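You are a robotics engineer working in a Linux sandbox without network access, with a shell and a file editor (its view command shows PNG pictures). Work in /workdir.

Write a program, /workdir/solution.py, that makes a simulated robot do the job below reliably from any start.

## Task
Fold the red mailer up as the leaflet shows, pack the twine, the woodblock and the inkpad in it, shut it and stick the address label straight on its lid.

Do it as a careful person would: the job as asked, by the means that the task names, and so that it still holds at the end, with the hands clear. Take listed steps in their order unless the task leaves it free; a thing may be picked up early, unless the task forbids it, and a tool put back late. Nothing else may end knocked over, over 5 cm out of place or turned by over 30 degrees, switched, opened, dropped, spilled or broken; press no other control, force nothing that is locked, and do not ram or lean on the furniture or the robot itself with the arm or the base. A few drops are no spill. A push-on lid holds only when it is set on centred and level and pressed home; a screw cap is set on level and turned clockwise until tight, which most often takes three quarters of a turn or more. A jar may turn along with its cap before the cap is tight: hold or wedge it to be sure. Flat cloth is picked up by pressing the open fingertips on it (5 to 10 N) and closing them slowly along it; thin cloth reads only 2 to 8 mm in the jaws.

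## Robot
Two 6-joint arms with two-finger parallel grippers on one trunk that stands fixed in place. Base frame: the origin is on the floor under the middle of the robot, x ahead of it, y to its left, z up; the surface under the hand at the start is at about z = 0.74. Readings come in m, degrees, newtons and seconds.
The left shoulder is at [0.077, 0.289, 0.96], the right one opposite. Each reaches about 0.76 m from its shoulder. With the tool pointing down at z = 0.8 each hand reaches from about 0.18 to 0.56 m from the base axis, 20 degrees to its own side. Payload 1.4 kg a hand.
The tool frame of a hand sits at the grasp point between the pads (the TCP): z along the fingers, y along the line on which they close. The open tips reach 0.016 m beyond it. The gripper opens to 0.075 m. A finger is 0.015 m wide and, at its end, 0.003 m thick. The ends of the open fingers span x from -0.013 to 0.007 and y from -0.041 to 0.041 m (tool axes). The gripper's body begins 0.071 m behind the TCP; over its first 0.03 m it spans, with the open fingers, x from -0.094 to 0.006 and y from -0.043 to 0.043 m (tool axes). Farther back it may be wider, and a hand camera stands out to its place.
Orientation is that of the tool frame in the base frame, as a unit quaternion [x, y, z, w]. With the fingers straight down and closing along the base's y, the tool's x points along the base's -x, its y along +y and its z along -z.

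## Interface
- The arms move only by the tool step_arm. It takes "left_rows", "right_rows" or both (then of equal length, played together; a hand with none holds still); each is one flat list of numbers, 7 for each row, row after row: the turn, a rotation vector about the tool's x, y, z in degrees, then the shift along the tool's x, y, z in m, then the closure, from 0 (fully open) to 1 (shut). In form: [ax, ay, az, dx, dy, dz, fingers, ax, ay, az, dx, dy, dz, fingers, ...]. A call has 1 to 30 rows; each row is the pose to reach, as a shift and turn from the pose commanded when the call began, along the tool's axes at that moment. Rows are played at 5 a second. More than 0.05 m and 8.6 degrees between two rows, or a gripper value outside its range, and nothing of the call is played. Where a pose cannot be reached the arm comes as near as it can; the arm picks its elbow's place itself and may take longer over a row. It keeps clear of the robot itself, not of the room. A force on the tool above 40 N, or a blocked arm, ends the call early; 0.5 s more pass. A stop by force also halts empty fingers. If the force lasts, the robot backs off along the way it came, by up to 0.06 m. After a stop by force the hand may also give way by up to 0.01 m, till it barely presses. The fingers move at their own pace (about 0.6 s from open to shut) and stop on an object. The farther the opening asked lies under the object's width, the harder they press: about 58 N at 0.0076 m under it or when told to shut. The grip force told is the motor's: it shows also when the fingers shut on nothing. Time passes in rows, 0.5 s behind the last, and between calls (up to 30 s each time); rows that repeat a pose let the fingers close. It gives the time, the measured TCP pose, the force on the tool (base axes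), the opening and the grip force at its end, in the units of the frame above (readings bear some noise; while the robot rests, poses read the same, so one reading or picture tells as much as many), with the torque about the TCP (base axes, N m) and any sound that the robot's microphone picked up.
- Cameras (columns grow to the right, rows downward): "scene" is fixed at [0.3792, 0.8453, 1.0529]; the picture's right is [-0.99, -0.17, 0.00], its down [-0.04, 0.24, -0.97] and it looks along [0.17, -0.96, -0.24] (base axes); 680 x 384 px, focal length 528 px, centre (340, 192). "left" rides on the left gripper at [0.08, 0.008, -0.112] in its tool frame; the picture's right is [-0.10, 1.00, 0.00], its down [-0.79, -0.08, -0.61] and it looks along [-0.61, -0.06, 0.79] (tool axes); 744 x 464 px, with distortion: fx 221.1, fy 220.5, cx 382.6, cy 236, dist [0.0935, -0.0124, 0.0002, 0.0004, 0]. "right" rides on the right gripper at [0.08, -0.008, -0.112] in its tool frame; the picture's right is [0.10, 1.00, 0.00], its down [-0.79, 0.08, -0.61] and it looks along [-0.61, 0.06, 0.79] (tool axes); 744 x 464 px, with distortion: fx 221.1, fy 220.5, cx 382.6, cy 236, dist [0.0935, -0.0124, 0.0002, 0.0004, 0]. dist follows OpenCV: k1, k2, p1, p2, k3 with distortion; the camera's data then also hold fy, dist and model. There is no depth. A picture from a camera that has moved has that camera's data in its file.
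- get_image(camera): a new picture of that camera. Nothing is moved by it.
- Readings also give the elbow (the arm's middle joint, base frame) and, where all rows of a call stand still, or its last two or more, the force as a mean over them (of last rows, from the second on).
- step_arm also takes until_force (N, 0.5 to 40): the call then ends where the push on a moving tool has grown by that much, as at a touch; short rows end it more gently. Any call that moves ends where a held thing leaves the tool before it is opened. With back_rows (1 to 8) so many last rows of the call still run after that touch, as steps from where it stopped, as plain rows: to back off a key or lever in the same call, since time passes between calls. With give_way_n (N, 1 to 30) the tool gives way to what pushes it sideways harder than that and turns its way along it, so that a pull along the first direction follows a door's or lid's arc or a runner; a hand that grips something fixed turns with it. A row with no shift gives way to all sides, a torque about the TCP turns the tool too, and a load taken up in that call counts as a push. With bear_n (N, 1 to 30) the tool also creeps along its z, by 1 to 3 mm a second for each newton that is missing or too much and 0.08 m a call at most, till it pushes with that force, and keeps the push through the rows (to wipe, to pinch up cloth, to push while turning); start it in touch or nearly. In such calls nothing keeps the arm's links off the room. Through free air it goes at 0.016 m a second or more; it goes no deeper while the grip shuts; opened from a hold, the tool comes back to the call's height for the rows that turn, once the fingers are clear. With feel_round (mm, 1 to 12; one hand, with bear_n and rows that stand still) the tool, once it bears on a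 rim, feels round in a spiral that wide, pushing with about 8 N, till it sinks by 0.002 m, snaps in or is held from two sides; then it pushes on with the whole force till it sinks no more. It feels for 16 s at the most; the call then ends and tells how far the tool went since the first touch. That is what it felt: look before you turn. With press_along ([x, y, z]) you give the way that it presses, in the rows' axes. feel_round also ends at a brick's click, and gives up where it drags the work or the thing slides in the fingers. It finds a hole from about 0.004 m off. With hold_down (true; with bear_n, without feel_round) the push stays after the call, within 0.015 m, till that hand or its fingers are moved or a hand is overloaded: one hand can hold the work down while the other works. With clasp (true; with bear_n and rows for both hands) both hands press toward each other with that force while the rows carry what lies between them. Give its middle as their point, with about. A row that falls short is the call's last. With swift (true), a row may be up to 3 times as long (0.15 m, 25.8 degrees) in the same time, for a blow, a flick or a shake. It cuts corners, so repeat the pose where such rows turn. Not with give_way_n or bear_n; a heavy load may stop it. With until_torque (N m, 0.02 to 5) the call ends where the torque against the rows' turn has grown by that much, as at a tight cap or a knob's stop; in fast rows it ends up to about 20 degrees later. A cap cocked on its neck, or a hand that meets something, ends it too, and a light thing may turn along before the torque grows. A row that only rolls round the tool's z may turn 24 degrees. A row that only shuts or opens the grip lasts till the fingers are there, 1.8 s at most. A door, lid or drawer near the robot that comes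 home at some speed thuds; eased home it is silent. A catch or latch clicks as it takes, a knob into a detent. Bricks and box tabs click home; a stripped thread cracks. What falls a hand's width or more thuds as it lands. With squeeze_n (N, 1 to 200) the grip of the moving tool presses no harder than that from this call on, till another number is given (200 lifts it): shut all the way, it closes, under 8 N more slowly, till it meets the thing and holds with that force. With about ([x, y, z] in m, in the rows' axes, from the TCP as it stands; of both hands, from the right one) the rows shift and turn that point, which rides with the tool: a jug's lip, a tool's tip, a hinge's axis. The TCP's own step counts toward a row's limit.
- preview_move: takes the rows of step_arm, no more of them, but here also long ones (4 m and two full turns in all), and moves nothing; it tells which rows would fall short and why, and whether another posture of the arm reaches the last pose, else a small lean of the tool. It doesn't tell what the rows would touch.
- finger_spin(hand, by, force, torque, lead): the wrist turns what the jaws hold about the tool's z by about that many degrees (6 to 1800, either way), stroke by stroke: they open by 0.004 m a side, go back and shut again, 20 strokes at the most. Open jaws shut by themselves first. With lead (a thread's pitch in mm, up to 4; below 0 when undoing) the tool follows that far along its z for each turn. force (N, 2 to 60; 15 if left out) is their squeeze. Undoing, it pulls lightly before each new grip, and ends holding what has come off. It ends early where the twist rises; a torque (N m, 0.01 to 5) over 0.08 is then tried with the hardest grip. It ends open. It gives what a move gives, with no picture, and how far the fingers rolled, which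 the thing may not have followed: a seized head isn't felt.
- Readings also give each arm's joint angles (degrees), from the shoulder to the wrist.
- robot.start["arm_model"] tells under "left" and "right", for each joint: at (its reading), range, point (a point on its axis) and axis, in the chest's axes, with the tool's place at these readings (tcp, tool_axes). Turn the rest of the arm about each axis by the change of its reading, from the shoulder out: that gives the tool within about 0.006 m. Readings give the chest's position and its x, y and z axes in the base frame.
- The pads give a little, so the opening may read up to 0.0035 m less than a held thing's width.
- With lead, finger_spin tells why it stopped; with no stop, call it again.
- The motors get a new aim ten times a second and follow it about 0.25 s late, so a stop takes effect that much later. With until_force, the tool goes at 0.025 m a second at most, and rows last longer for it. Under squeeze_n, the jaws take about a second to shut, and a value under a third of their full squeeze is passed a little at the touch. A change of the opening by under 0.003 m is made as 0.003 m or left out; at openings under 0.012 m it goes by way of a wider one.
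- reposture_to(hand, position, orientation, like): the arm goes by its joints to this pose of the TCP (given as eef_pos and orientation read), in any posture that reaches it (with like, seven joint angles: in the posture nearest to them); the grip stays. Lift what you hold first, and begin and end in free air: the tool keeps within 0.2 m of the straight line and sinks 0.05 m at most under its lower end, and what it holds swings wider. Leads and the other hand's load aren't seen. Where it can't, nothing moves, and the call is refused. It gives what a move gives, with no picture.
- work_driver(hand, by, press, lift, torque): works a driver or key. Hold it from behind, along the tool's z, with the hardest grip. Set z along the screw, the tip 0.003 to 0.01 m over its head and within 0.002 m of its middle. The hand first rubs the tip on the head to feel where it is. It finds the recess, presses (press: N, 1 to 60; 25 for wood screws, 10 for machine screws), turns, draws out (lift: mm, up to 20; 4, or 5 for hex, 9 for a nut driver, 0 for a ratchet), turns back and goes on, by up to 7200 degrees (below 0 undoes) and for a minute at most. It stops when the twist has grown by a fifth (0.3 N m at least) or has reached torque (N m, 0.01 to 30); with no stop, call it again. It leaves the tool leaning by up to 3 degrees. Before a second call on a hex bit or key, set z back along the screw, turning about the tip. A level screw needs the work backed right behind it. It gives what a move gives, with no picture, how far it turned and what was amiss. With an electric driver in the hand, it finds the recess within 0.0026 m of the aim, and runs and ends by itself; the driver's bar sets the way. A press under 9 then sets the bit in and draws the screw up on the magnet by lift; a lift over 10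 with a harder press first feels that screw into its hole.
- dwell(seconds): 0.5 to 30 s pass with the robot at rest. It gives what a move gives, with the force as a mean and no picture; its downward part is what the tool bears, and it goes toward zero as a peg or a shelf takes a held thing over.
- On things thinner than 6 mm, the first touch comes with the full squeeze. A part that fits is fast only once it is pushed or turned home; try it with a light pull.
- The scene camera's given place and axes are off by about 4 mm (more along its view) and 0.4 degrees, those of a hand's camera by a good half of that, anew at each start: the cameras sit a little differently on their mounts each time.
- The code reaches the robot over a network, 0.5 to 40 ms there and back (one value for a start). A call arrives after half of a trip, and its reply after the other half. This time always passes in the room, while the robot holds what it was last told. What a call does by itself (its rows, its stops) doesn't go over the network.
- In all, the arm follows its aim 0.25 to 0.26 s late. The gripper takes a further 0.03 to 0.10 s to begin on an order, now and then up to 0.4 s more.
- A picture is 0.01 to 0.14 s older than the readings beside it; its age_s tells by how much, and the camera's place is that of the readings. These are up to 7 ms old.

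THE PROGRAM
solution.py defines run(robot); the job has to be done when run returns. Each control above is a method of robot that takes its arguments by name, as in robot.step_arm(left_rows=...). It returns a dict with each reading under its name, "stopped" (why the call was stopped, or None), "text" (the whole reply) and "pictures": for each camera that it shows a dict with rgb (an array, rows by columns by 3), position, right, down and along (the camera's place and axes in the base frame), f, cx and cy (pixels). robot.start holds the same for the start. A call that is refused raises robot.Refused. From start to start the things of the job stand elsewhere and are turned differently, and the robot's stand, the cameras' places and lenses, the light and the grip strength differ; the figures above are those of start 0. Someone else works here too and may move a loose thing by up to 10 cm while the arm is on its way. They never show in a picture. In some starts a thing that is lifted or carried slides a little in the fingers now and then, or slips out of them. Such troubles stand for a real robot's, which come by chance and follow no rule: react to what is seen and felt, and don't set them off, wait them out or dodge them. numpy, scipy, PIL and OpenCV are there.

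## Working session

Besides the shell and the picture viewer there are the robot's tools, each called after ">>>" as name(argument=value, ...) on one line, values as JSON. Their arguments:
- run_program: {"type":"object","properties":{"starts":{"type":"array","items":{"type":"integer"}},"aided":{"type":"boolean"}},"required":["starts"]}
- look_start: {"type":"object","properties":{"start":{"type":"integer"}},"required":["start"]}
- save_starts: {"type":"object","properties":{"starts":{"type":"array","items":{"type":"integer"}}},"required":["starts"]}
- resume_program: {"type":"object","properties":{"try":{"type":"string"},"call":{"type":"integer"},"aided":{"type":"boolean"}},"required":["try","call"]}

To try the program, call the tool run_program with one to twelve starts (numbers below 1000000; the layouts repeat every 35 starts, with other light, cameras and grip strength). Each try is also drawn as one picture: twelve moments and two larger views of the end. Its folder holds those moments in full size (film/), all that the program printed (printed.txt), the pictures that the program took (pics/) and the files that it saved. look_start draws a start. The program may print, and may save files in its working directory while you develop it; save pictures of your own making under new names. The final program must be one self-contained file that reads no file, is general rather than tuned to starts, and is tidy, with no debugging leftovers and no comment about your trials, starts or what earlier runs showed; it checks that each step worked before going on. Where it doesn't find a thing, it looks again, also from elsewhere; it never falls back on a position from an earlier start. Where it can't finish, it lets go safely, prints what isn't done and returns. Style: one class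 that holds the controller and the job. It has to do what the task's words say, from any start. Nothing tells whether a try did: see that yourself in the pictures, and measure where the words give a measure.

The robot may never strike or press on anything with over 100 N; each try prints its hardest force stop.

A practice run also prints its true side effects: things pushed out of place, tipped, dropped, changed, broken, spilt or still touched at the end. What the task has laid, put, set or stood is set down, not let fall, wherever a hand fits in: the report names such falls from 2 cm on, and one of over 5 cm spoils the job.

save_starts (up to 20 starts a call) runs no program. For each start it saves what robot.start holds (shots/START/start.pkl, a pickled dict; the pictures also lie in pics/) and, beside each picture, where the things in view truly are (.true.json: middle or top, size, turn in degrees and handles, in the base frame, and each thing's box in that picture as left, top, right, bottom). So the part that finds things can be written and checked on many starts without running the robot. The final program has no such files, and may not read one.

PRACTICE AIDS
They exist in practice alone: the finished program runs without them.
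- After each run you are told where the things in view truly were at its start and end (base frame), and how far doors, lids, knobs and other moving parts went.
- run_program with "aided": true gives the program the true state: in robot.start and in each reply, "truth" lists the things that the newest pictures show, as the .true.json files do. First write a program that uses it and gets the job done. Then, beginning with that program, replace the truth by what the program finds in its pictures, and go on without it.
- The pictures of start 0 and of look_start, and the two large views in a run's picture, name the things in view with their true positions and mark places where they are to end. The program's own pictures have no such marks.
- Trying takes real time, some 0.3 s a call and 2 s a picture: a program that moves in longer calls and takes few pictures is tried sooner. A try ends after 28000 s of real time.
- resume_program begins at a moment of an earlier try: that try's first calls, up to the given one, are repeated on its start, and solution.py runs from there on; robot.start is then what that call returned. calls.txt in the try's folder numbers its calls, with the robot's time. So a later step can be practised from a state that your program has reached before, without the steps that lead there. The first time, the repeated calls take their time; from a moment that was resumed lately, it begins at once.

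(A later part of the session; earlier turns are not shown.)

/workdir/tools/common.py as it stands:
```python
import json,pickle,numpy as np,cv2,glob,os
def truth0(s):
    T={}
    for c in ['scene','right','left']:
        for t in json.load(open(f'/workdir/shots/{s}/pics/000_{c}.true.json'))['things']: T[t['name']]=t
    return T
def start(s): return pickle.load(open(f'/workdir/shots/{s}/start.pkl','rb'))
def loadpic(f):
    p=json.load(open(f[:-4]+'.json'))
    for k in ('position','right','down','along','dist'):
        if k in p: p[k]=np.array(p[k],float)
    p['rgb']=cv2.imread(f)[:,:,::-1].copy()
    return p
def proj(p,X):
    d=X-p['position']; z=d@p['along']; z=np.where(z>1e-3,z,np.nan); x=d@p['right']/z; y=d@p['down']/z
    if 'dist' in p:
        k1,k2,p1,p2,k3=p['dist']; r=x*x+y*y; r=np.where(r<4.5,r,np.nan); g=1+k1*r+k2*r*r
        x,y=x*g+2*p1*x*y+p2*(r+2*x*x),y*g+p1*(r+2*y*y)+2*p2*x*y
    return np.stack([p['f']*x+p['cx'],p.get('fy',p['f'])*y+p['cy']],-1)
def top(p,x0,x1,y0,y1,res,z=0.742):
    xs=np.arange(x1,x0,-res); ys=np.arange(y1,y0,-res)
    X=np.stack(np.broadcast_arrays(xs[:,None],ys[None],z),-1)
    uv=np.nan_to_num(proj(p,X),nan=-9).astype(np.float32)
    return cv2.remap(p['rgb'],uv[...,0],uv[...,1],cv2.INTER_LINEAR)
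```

View /workdir/view/a.jpg

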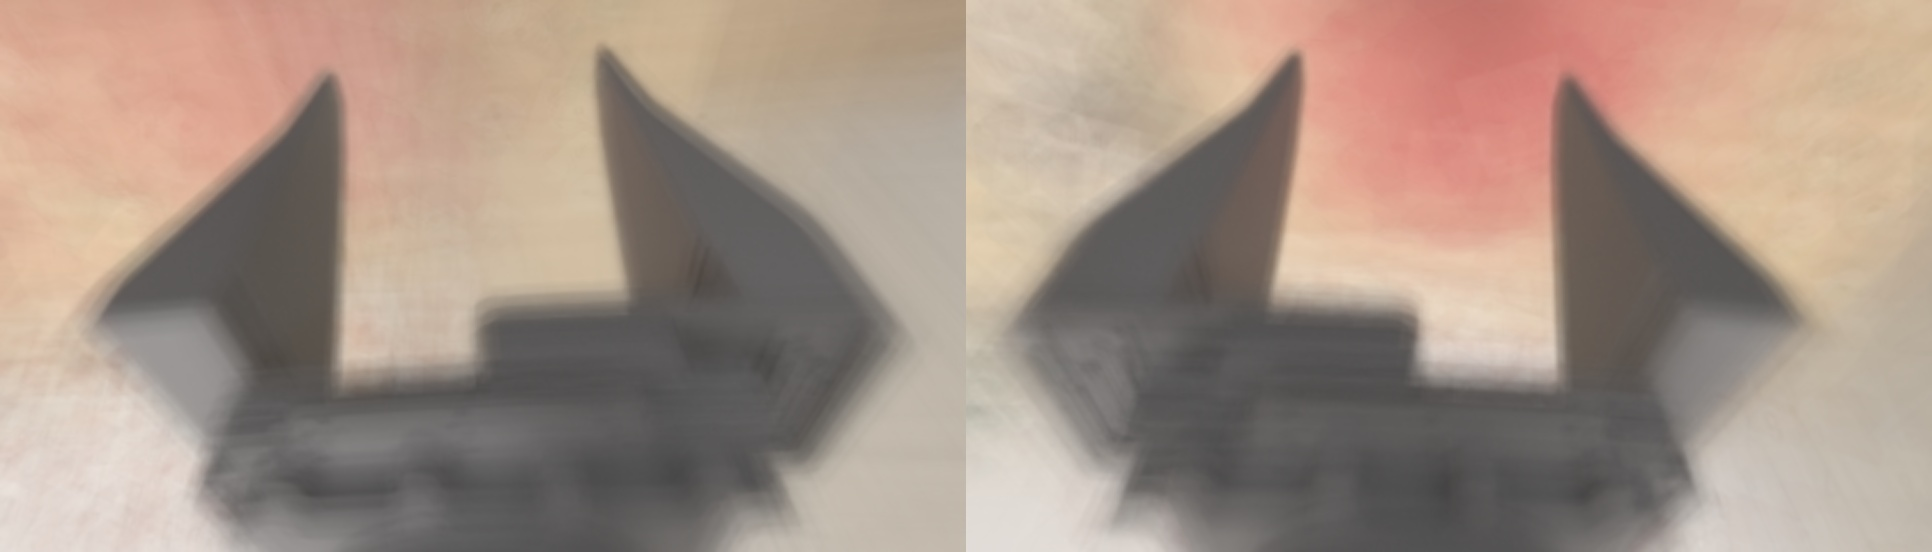

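```bash
cd /workdir; cat > src/00_head.py <<'E'
import cv2
import numpy as np
from scipy.optimize import least_squares
from scipy.spatial.transform import Rotation

HANDS = ("left", "right")
SIDE = {"left": 1.0, "right": -1.0}
OTHER = {"left": "right", "right": "left"}
DOWN = np.diag([-1.0, 1.0, -1.0])
UP = np.array([0.0, 0.0, 1.0])
TABLE = 0.74

# Arm: joint ranges (degrees) and link lengths (m).
Q_LOW = np.array([-148.0, -88.0, 2.0, -88.0, 2.0, -118.0])
Q_HIGH = np.array([173.0, 118.0, 175.0, 88.0, 178.0, 118.0])
SHOULDER, UPPER, FORE, FORE_OFF, WRIST, HAND, HAND_OFF = 0.0202, 0.264, 0.2448, 0.06, 0.0735, 0.1668, 0.044


def rot(axis, degrees):
    """Rotation matrix about "x", "y", "z" or a given unit vector."""
    if isinstance(axis, str):
        axis = np.eye(3)["xyz".index(axis)]
    return cv2.Rodrigues(np.radians(degrees) * np.asarray(axis, float))[0]


def pose(p=(0.0, 0.0, 0.0), R=None):
    T = np.eye(4)
    T[:3, 3] = p
    if R is not None:
        T[:3, :3] = R
    return T


def inv(T):
    return pose(-T[:3, :3].T @ T[:3, 3], T[:3, :3].T)


def apply(T, points):
    return np.asarray(points, float) @ T[:3, :3].T + T[:3, 3]


def turn_of(R):
    """Rotation vector in degrees."""
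    return Rotation.from_matrix(R[:3, :3]).as_rotvec(degrees=True)


def turned(vector):
    """Rotation matrix of a rotation vector in degrees."""
    return cv2.Rodrigues(np.radians(np.asarray(vector, float)))[0]


def unit(v):
    v = np.asarray(v, float)
    return v / np.linalg.norm(v, axis=-1, keepdims=True)


def wrap(degrees, period=360.0):
    return (degrees + period / 2) % period - period / 2


def blend(A, B, t):
    return pose(A[:3, 3] + t * (B[:3, 3] - A[:3, 3]), A[:3, :3] @ turned(t * turn_of(inv(A) @ B)))


def arm_base(hand):
    return np.array([0.06, 0.3 * SIDE[hand], 0.96])


def arm_chain(hand, q):
    """Points on the six joint axes, the axes, and the tool's pose."""
    s = SIDE[hand]
    R = rot("z", -s * q[0])
    points, axes = [arm_base(hand)], [-s * UP]
    for link, angle in (([SHOULDER, 0, 0], q[1]), ([0, 0, UPPER], q[2]), ([-FORE_OFF, 0, FORE], q[3])):
        points.append(points[-1] + R @ link)
        axes.append(R[:, 1])
        R = R @ rot("y", angle)
    points += [points[-1] + WRIST * R[:, 2]] * 2
    axes.append(-s * R[:, 0])
    R = R @ rot("x", -s * (q[4] - 90))
    axes.append(-s * R[:, 2])
    R = R @ rot("z", -s * q[5])
    return np.array(points), np.array(axes), pose(points[-1] + R @ [HAND_OFF, 0, HAND], R)


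def arm_angles(hand, T):
    """Joint angles for a tool pose, and how many degrees they stay inside their ranges."""
    s = SIDE[hand]
    wrist = apply(T, [-HAND_OFF, 0, -HAND]) - arm_base(hand)
    heading = np.degrees(np.arctan2(wrist[1], wrist[0]))
    R = rot("z", -heading) @ T[:3, :3]
    pitch = np.degrees(np.arctan2(R[0, 2], R[2, 2])) % 360
    swing = np.degrees(np.arcsin(np.clip(-R[1, 2], -1, 1)))
    roll = np.degrees(np.arctan2(R[1, 0], R[1, 1]))
    out = np.hypot(*wrist[:2]) - SHOULDER - WRIST * np.sin(np.radians(pitch))
    up = wrist[2] - WRIST * np.cos(np.radians(pitch))
    fore = np.hypot(FORE, FORE_OFF)
    cosine = (out ** 2 + up ** 2 - UPPER ** 2 - fore ** 2) / (2 * UPPER * fore)
    bend = np.arccos(np.clip(cosine, -1, 1))
    lift = np.degrees(np.arctan2(out, up) - np.arctan2(fore * np.sin(bend), UPPER + fore * np.cos(bend)))
    elbow = np.degrees(bend + np.arctan2(FORE_OFF, FORE))
    q = np.array([-s * heading, lift, elbow, pitch - lift - elbow, 90 - s * swing, -s * roll])
    margin = min((q - Q_LOW).min(), (Q_HIGH - q).min(), np.degrees(bend) - 12 - 100 * max(cosine - 1, 0))
    return q, margin


class Trouble(Exception):
    """A step of the job could not be done."""

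E
cat > exp/calib.py <<'E'
import pickle,time
class Job:
    def __init__(s,r):
        s.robot=r; s.now=r.start; s.cmd={h:s.read(h) for h in HANDS}; s.grip={h:0 for h in HANDS}
    def read(s,h): return pose(s.now[h+'_eef_pos'],Rotation.from_quat(s.now[h+'_orientation']).as_matrix())
    def go(s,h,T,g=None,v=0.045,**k):
        g=s.grip[h] if g is None else g
        D=inv(s.cmd[h])@T; rv=turn_of(D); d=D[:3,3]
        n=int(max(np.linalg.norm(d)/v,np.linalg.norm(rv)/8.3))+1
        rows=[]
        for i in range(1,n+1): rows+=list(rv*i/n)+list(d*i/n)+[g]
        s.now=s.robot.step_arm(**{h+'_rows':[float(x) for x in rows]},**k)
        s.cmd[h]=T;s.grip[h]=g
        if 'reach' in s.now['text'] or s.now['stopped']: print(s.now['text'].split('\n')[-3:])
    def ok(s,h,T): return min(arm_angles(h,blend(s.cmd[h],T,t))[1] for t in np.linspace(.1,1,10))>2
def run(r):
    j=Job(r); rng=np.random.default_rng(1); D=[]; t0=time.time()
    m=[t for t in r.start['truth'] if t['name']=='red mailer'][0]; c=np.array(m['centre'])
    park=lambda h:pose([0.28,0.42*SIDE[h],0.98],DOWN)
    for h in HANDS:
        j.go(OTHER[h],park(OTHER[h]))
        n=0
        while n<20:
            p=c+[rng.uniform(-.05,.15),SIDE[h]*rng.uniform(-.05,.2),rng.uniform(.05,.2)]
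            if p[1]<-.15: p[2]=max(p[2],.88)
            head=-SIDE[h]*rng.uniform(-30,100)
            R=rot('z',head)@rot('y',rng.uniform(-45,20))@rot('x',rng.uniform(-20,20))@DOWN
            T=pose(p,R)
            if not j.ok(h,T) or apply(T,[.08,0,-.112])[2]<.87 or apply(T,[.08,0,-.112])[0]<.22: continue
            j.go(h,T,g=[0,0.5,1][n%3]); n+=1
            o=r.get_image(camera=h)
            D.append(dict(h=h,cmd=T,read=j.read(h),q=np.delete(j.now[h+'_joint angles'],2),pic=o['pictures'][h],gap=j.now[h+'_finger_gap'],F=j.now[h+'_contact_force'],scene=r.get_image(camera='scene')['pictures']['scene'] if n%4==0 else None,m=[t for t in o['truth'] if t['name']=='red mailer']))
    pickle.dump(D,open('calib.pkl','wb')); print('real',t0,time.time()-t0)
E
cat src/00_head.py exp/calib.py > solution.py; python3 - <<'E'
exec(open('/workdir/src/00_head.py').read())
for h in HANDS:
    q=np.array([20,40,70,50,70,-30.]); print(arm_angles(h,arm_chain(h,q)[2]))
print(arm_chain('left',[32.2, 18.1, 89.2, 72.4, 89.7, 32.1]))
E
```

```text
(array([ 20.,  40.,  70.,  50.,  70., -30.]), np.float64(38.00000000000003))
(array([ 20.,  40.,  70.,  50.,  70., -30.]), np.float64(38.00000000000003))
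(array([[0.06      , 0.3       , 0.96      ],
       [0.0770931 , 0.2892359 , 0.96      ],
       [0.14649666, 0.24553015, 1.21093615],
       [0.35937173, 0.11147556, 1.19542443],
       [0.35969738, 0.11127049, 1.12192544],
       [0.35969738, 0.11127049, 1.12192544]]), array([[-0.        , -0.        , -1.        ],
       [ 0.53287628,  0.84619317,  0.        ],
       [ 0.53287628,  0.84619317,  0.        ],
       [ 0.53287628,  0.84619317,  0.        ],
       [ 0.84618157, -0.53286897,  0.00523596],
       [-0.00164046,  0.00722072,  0.99997258]]), array([[-0.9999971 ,  0.00176496,  0.00164046,  0.31597114],
       [ 0.00175307,  0.99997239, -0.00722072,  0.11014321],
       [-0.00165315, -0.00721782, -0.99997258,  0.95505727],
       [ 0.        ,  0.        ,  0.        ,  1.        ]]))
```

>>> run_program(starts=[2,3,25,29], aided=true)

```text
start 2: the program ran to its end; ended at 85 s after 92 calls; force stops 0; side effects: none; picture: runs/005_start2/film.png
truly, at the start (base frame, m): red mailer middle [0.356, -0.052, 0.741], turned -87.0 degrees; twine middle [0.532, 0.299, 0.749], turned 71.0 degrees; red mailer inside top [0.36, -0.052, 0.743], turned -87.0 degrees; woodblock middle [0.648, 0.156, 0.749], turned -138.0 degrees; inkpad middle [0.417, 0.219, 0.749], turned -46.0 degrees; address label middle [0.485, -0.29, 0.815], turned -107.0 degrees; red mailer front wall middle [0.271, -0.056, 0.741], turned to 0.0 degrees (shut 90.0, open 0.0); red mailer right front ear middle [0.278, -0.166, 0.741], turned to -0.0 degrees (shut 90.0, open 0.0); red mailer right outer wall middle [0.362, -0.169, 0.741], turned to -0.0 degrees (shut 90.0, open 0.0); red mailer right wall top middle [0.364, -0.202, 0.741], turned to 0.0 degrees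 (shut 90.0, open 0.0); red mailer back wall middle [0.442, -0.048, 0.741], turned to -0.0 degrees (shut 90.0, open 0.0); red mailer right inner wall middle [0.365, -0.233, 0.741], turned to 0.0 degrees (shut 90.0, open 0.0); red mailer right back ear middle [0.446, -0.157, 0.741], turned to 0.0 degrees (shut 90.0, open 0.0); red mailer left front ear middle [0.267, 0.054, 0.741], turned to -0.0 degrees (shut 90.0, open 0.0); red mailer left outer wall middle [0.351, 0.066, 0.741], turned to -0.0 degrees (shut 90.0, open 0.0); red mailer left inner wall middle [0.347, 0.13, 0.741], turned to 0.0 degrees (shut 90.0, open 0.0)
truly, at the end (base frame, m): red mailer middle [0.356, -0.052, 0.741], turned -87.0 degrees; twine middle [0.532, 0.299, 0.749], turned 71.0 degrees; red mailer inside top [0.36, -0.052, 0.743], turned -87.0 degrees; woodblock middle [0.648, 0.156, 0.749], turned -138.0 degrees; inkpad middle [0.417, 0.219, 0.749], turned -46.0 degrees; address label middle [0.485, -0.29, 0.815], turned -107.0 degrees; red mailer right outer wall middle [0.362, -0.169, 0.741], turned to -0.0 degrees (shut 90.0, open 0.0); red mailer right front ear middle [0.278, -0.166, 0.741], turned to -0.0 degrees (shut 90.0, open 0.0); red mailer front wall middle [0.271, -0.056, 0.741], turned to 0.0 degrees (shut 90.0, open 0.0); red mailer right wall top middle [0.364, -0.202, 0.741], turned to 0.0 degrees (shut 90.0, open 0.0); red mailer right back ear middle [0.446, -0.157, 0.741], turned to 0.0 degrees (shut 90.0, open 0.0); red mailer right inner wall middle [0.365, -0.233, 0.741], turned to 0.0 degrees (shut 90.0, open 0.0); red mailer back wall middle [0.442, -0.048, 0.741], turned to -0.0 degrees (shut 90.0, open 0.0); red mailer left outer wall middle [0.351, 0.066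, 0.741], turned to -0.0 degrees (shut 90.0, open 0.0); red mailer left front ear middle [0.267, 0.054, 0.741], turned to -0.0 degrees (shut 90.0, open 0.0); red mailer right lid wing middle [0.531, -0.141, 0.741], turned to 0.0 degrees (shut 90.0, open 0.0)
truly, parts that move: red mailer front wall turns from 90 (shut) to 0 (open) degrees: 0 at the start, 0 to 0 on the way, 0 at the end; red mailer right front ear turns from 90 (shut) to 0 (open) degrees: -0 at the start, -0 to -0 on the way, -0 at the end; red mailer right outer wall turns from 90 (shut) to 0 (open) degrees: -0 at the start, -0 to -0 on the way, -0 at the end; red mailer right wall top turns from 90 (shut) to 0 (open) degrees: 0 at the start, 0 to 0 on the way, 0 at the end; red mailer back wall turns from 90 (shut) to 0 (open) degrees: -0 at the start, -0 to -0 on the way, -0 at the end; red mailer right inner wall turns from 90 (shut) to 0 (open) degrees: 0 at the start, 0 to 0 on the way, 0 at the end; red mailer right back ear turns from 90 (shut) to 0 (open) degrees: 0 at the start, 0 to 0 on the way, 0 at the end; red mailer left front ear turns from 90 (shut) to 0 (open) degrees: -0 at the start, -0 to -0 on the way, -0 at the end
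real 1798086154.4856858 161.01529216766357

start 3: the program ran to its end; ended at 82 s after 92 calls; force stops 0; side effects: none; picture: runs/005_start3/film.png
truly, at the start (base frame, m): red mailer middle [0.359, -0.118, 0.741], turned -93.0 degrees; twine middle [0.274, 0.153, 0.749], turned -117.0 degrees; red mailer inside top [0.363, -0.118, 0.743], turned -93.0 degrees; woodblock middle [0.401, 0.207, 0.749], turned 101.0 degrees; inkpad middle [0.562, 0.115, 0.749], turned 58.0 degrees; address label middle [0.489, -0.397, 0.815], turned -98.0 degrees; red mailer right outer wall middle [0.352, -0.235, 0.741], turned to -0.0 degrees (shut 90.0, open 0.0); red mailer back wall middle [0.444, -0.122, 0.741], turned to -0.0 degrees (shut 90.0, open 0.0); red mailer right wall top middle [0.35, -0.267, 0.741], turned to 0.0 degrees (shut 90.0, open 0.0); red mailer front wall middle [0.274, -0.113, 0.741], turned to 0.0 degrees (shut 90.0, open 0.0); red mailer right back ear middle [0.437, -0.232, 0.741], turned to 0.0 degrees (shut 90.0, open 0.0); red mailer right front ear middle [0.269, -0.223, 0.741], turned to -0.0 degrees (shut 90.0, open 0.0); red mailer right inner wall middle [0.349, -0.299, 0.741], turned to 0.0 degrees (shut 90.0, open 0.0); red mailer left outer wall middle [0.365, 0.0, 0.741], turned to -0.0 degrees (shut 90.0, open 0.0); red mailer lid middle [0.528, -0.127, 0.741], turned to -0.0 degrees (shut 90.0, open 0.0); red mailer right lid wing middle [0.523, -0.225, 0.741], turned to 0.0 degrees (shut 90.0, open 0.0)
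truly, at the end (base frame, m): red mailer middle [0.359, -0.118, 0.741], turned -93.0 degrees; twine middle [0.274, 0.153, 0.749], turned -117.0 degrees; red mailer inside top [0.363, -0.118, 0.743], turned -93.0 degrees; woodblock middle [0.401, 0.207, 0.749], turned 101.0 degrees; inkpad middle [0.562, 0.115, 0.749], turned 58.0 degrees; address label middle [0.489, -0.397, 0.815], turned -98.0 degrees; red mailer right back ear middle [0.437, -0.232, 0.741], turned to 0.0 degrees (shut 90.0, open 0.0); red mailer back wall middle [0.444, -0.122, 0.741], turned to -0.0 degrees (shut 90.0, open 0.0); red mailer right lid wing middle [0.523, -0.225, 0.741], turned to 0.0 degrees (shut 90.0, open 0.0); red mailer lid middle [0.528, -0.127, 0.741], turned to -0.0 degrees (shut 90.0, open 0.0); red mailer right outer wall middle [0.352, -0.235, 0.741], turned to -0.0 degrees (shut 90.0, open 0.0); red mailer right wall top middle [0.35, -0.267, 0.741], turned to 0.0 degrees (shut 90.0, open 0.0); red mailer right inner wall middle [0.349, -0.299, 0.741], turned to 0.0 degrees (shut 90.0, open 0.0); red mailer left back ear middle [0.449, -0.013, 0.741], turned to 0.0 degrees (shut 90.0, open 0.0); red mailer tuck flap middle [0.608, -0.131, 0.741], turned to -0.0 degrees (shut 90.0, open 0.0); red mailer left lid wing middle [0.534, -0.029, 0.741], turned to 0.0 degrees (shut 90.0, open 0.0)
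truly, parts that move: red mailer right outer wall turns from 90 (shut) to 0 (open) degrees: -0 at the start, -0 to -0 on the way, -0 at the end; red mailer back wall turns from 90 (shut) to 0 (open) degrees: -0 at the start, -0 to -0 on the way, -0 at the end; red mailer right wall top turns from 90 (shut) to 0 (open) degrees: 0 at the start, 0 to 0 on the way, 0 at the end; red mailer front wall turns from 90 (shut) to 0 (open) degrees: 0 at the start, 0 to 0 on the way, 0 at the end; red mailer right back ear turns from 90 (shut) to 0 (open) degrees: 0 at the start, 0 to 0 on the way, 0 at the end; red mailer right front ear turns from 90 (shut) to 0 (open) degrees: -0 at the start, -0 to -0 on the way, -0 at the end; red mailer right inner wall turns from 90 (shut) to 0 (open) degrees: 0 at the start, 0 to 0 on the way, 0 at the end; red mailer left outer wall turns from 90 (shut) to 0 (open) degrees: -0 at the start, -0 to -0 on the way, -0 at the end
real 1798086151.7705529 155.95682525634766

start 25: the program ran to its end; ended at 83 s after 92 calls; force stops 0; side effects: none; picture: runs/005_start25/film.png
truly, at the start (base frame, m): red mailer middle [0.436, 0.001, 0.741], turned -109.0 degrees; twine middle [0.38, 0.253, 0.749], turned -106.0 degrees; red mailer inside top [0.44, 0.0, 0.743], turned -109.0 degrees; woodblock middle [0.511, 0.273, 0.749], turned 9.0 degrees; inkpad middle [0.488, 0.34, 0.749], turned -96.0 degrees; address label middle [0.412, -0.366, 0.815], turned -74.0 degrees; red mailer right front ear middle [0.322, -0.076, 0.741], turned to -0.0 degrees (shut 90.0, open 0.0); red mailer right outer wall middle [0.399, -0.111, 0.741], turned to -0.0 degrees (shut 90.0, open 0.0); red mailer right wall top middle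 [0.389, -0.141, 0.741], turned to 0.0 degrees (shut 90.0, open 0.0); red mailer front wall middle [0.355, 0.028, 0.741], turned to 0.0 degrees (shut 90.0, open 0.0); red mailer right inner wall middle [0.379, -0.171, 0.741], turned to 0.0 degrees (shut 90.0, open 0.0); red mailer right back ear middle [0.481, -0.13, 0.741], turned to 0.0 degrees (shut 90.0, open 0.0); red mailer back wall middle [0.517, -0.026, 0.741], turned to -0.0 degrees (shut 90.0, open 0.0); red mailer left front ear middle [0.391, 0.132, 0.741], turned to -0.0 degrees (shut 90.0, open 0.0); red mailer left outer wall middle [0.474, 0.112, 0.741], turned to -0.0 degrees (shut 90.0, open 0.0); red mailer right lid wing middle [0.567, -0.146, 0.741], turned to 0.0 degrees (shut 90.0, open 0.0)
truly, at the end (base frame, m): red mailer middle [0.436, 0.001, 0.741], turned -109.0 degrees; twine middle [0.38, 0.253, 0.749], turned -106.0 degrees; red mailer inside top [0.44, 0.0, 0.743], turned -109.0 degrees; woodblock middle [0.511, 0.273, 0.749], turned 9.0 degrees; address label middle [0.412, -0.366, 0.815], turned -74.0 degrees; red mailer front wall middle [0.355, 0.028, 0.741], turned to 0.0 degrees (shut 90.0, open 0.0); red mailer right front ear middle [0.322, -0.076, 0.741], turned to -0.0 degrees (shut 90.0, open 0.0); red mailer left front ear middle [0.391, 0.132, 0.741], turned to -0.0 degrees (shut 90.0, open 0.0); red mailer right outer wall middle [0.399, -0.111, 0.741], turned to -0.0 degrees (shut 90.0, open 0.0); red mailer left outer wall middle [0.474, 0.112, 0.741], turned to -0.0 degrees (shut 90.0, open 0.0); red mailer back wall middle [0.517, -0.026, 0.741], turned to -0.0 degrees (shut 90.0, open 0.0); red mailer right wall top middle [0.389, -0.141, 0.741], turned to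 0.0 degrees (shut 90.0, open 0.0); red mailer left wall top middle [0.484, 0.143, 0.741], turned to 0.0 degrees (shut 90.0, open 0.0); red mailer right back ear middle [0.481, -0.13, 0.741], turned to 0.0 degrees (shut 90.0, open 0.0); red mailer left back ear middle [0.551, 0.078, 0.741], turned to 0.0 degrees (shut 90.0, open 0.0); red mailer right inner wall middle [0.379, -0.171, 0.741], turned to 0.0 degrees (shut 90.0, open 0.0)
truly, parts that move: red mailer right front ear turns from 90 (shut) to 0 (open) degrees: -0 at the start, -0 to -0 on the way, -0 at the end; red mailer right outer wall turns from 90 (shut) to 0 (open) degrees: -0 at the start, -0 to -0 on the way, -0 at the end; red mailer right wall top turns from 90 (shut) to 0 (open) degrees: 0 at the start, 0 to 0 on the way, 0 at the end; red mailer front wall turns from 90 (shut) to 0 (open) degrees: 0 at the start, 0 to 0 on the way, 0 at the end; red mailer right inner wall turns from 90 (shut) to 0 (open) degrees: 0 at the start, 0 to 0 on the way, 0 at the end; red mailer right back ear turns from 90 (shut) to 0 (open) degrees: 0 at the start, 0 to 0 on the way, 0 at the end; red mailer back wall turns from 90 (shut) to 0 (open) degrees: -0 at the start, -0 to -0 on the way, -0 at the end; red mailer left front ear turns from 90 (shut) to 0 (open) degrees: -0 at the start, -0 to -0 on the way, -0 at the end
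real 1798086160.036936 158.7789523601532

start 29: the program ran to its end; ended at 79 s after 92 calls; force stops 0; side effects: none; picture: runs/005_start29/film.png
truly, at the start (base frame, m): red mailer middle [0.411, 0.034, 0.741], turned -65.0 degrees; twine middle [0.315, 0.319, 0.749], turned -155.0 degrees; red mailer inside top [0.414, 0.036, 0.743], turned -65.0 degrees; woodblock middle [0.558, 0.348, 0.749], turned -114.0 degrees; inkpad middle [0.402, 0.289, 0.749], turned -105.0 degrees; address label middle [0.397, -0.339, 0.815], turned -68.0 degrees; label feeder middle [0.437, -0.323, 0.777], turned -68.0 degrees; red mailer left inner wall middle [0.334, 0.199, 0.741], turned to 0.0 degrees (shut 90.0, open 0.0); red mailer left wall top middle [0.347, 0.17, 0.741], turned to 0.0 degrees (shut 90.0, open 0.0); red mailer left front ear middle [0.288, 0.098, 0.741], turned to -0.0 degrees (shut 90.0, open 0.0); red mailer left outer wall middle [0.361, 0.141, 0.741], turned to -0.0 degrees (shut 90.0, open 0.0); folded red t-shirt middle [0.445, -0.595, 0.771], turned -89.0 degrees; folded red t-shirt middle [0.455, -0.59, 0.75], turned -91.0 degrees; red mailer left back ear middle [0.44, 0.169, 0.741], turned to 0.0 degrees (shut 90.0, open 0.0); red mailer front wall middle [0.333, -0.002, 0.741], turned to 0.0 degrees (shut 90.0, open 0.0); red mailer back wall middle [0.488, 0.07, 0.741], turned to -0.0 degrees (shut 90.0, open 0.0)
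truly, at the end (base frame, m): red mailer middle [0.411, 0.034, 0.741], turned -65.0 degrees; twine middle [0.315, 0.319, 0.749], turned -155.0 degrees; red mailer inside top [0.414, 0.036, 0.743], turned -65.0 degrees; woodblock middle [0.558, 0.348, 0.749], turned -114.0 degrees; inkpad middle [0.402, 0.289, 0.749], turned -105.0 degrees; address label middle [0.397, -0.339, 0.815], turned -68.0 degrees; red mailer front wall middle [0.333, -0.002, 0.741], turned to 0.0 degrees (shut 90.0, open 0.0); red mailer right front ear middle [0.381, -0.101, 0.741], turned to -0.0 degrees (shut 90.0, open 0.0); red mailer right outer wall middle [0.46, -0.072, 0.741], turned to -0.0 degrees (shut 90.0, open 0.0); red mailer right wall top middle [0.474, -0.102, 0.741], turned to 0.0 degrees (shut 90.0, open 0.0); red mailer back wall middle [0.488, 0.07, 0.741], turned to -0.0 degrees (shut 90.0, open 0.0); red mailer right inner wall middle [0.487, -0.13, 0.741], turned to 0.0 degrees (shut 90.0, open 0.0); red mailer right back ear middle [0.533, -0.03, 0.741], turned to 0.0 degrees (shut 90.0, open 0.0); red mailer left front ear middle [0.288, 0.098, 0.741], turned to -0.0 degrees (shut 90.0, open 0.0); red mailer left outer wall middle [0.361, 0.141, 0.741], turned to -0.0 degrees (shut 90.0, open 0.0); red mailer left wall top middle [0.347, 0.17, 0.741], turned to 0.0 degrees (shut 90.0, open 0.0)
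truly, parts that move: red mailer left inner wall turns from 90 (shut) to 0 (open) degrees: 0 at the start, 0 to 0 on the way, 0 at the end; red mailer left wall top turns from 90 (shut) to 0 (open) degrees: 0 at the start, 0 to 0 on the way, 0 at the end; red mailer left front ear turns from 90 (shut) to 0 (open) degrees: -0 at the start, -0 to -0 on the way, -0 at the end; red mailer left outer wall turns from 90 (shut) to 0 (open) degrees: -0 at the start, -0 to -0 on the way, -0 at the end; red mailer left back ear turns from 90 (shut) to 0 (open) degrees: 0 at the start, 0 to 0 on the way, 0 at the end; red mailer front wall turns from 90 (shut) to 0 (open) degrees: 0 at the start, 0 to 0 on the way, 0 at the end; red mailer back wall turns from 90 (shut) to 0 (open) degrees: -0 at the start, -0 to -0 on the way, -0 at the end; red mailer left lid wing turns from 90 (shut) to 0 (open) degrees: 0 at the start, 0 to 0 on the way, 0 at the end
real 1798086153.318319 146.7846484184265
```

```bash
cd /workdir; ls runs runs/*start3; df -h /workdir
```

```text
runs:
003_start2
005_start2
005_start25
005_start29
005_start3

runs/005_start3:
calib.pkl
calls.txt
film
film.png
pics
printed.txt
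solution.py
Filesystem      Size  Used Avail Use% Mounted on
/dev/vda        252G  1.8G   80G   3% /
```

```bash
cd /workdir; python3 - <<'E'
import sys; sys.path.insert(0,'tools')
from common import *
exec(open('/workdir/src/00_head.py').read())
res=0.0005
xs=np.arange(-.24,.24,res);ys=np.arange(.3,-.14,-res)
G=np.stack(np.broadcast_arrays(xs[None],ys[:,None],0.),-1)
ref=None;acc=[]
for s in [25,24,28,8,16,17,18,22,27,9,14]:
    st=start(s);m=truth0(s)['red mailer'];p=st['pictures']['scene']
    B=pose([*m['centre'][:2],.742],rot('z',m['yaw']))
    uv=np.nan_to_num(proj(p,apply(B,G)),nan=-9).astype(np.float32)
    im=cv2.remap(p['rgb'],uv[...,0],uv[...,1],cv2.INTER_CUBIC).astype(np.float32)
    r=np.clip(np.log((im[...,0]+5)/(im[...,1]+5)),.2,1)
    if ref is None: ref=r;acc.append(im);continue
    w=np.eye(2,3,dtype=np.float32);c,w=cv2.findTransformECC(ref,r,w,cv2.MOTION_AFFINE,(3,100,1e-6),None,15)
    acc.append(cv2.warpAffine(im,w,im.shape[1::-1],flags=cv2.INTER_LINEAR+cv2.WARP_INVERSE_MAP)); print(s,c)
    W=w if len(acc)==2 else W+w
W=(W+np.eye(2,3))/len(acc)
im=cv2.warpAffine(np.median(acc,0),W,im.shape[1::-1]).clip(0,255).astype(np.uint8)
im=cv2.resize(im,None,fx=1.5,fy=1.5)
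for x in np.arange(-.22,.23,.02): u=int((x+.24)/res*1.5);im[::6,u]=0;cv2.putText(im,'%d'%round(x*1000),(u-12,12),0,.4,(0,0,0))
for y in np.arange(-.12,.29,.02): v=int((.3-y)/res*1.5);im[v,::6]=0;cv2.putText(im,'%d'%round(y*1000),(0,v),0,.4,(0,0,0))
cv2.imwrite('view/a.jpg',im[:,:,::-1])
E
```

```text
24 0.9893590736133462
28 0.9914356986393073
8 0.9858204414892284
16 0.990881433205505
17 0.9620104971420599
18 0.9875271172076179
22 0.9779504022023572
27 0.9382355908633049
9 0.9904352568999021
14 0.9899054487095992
```

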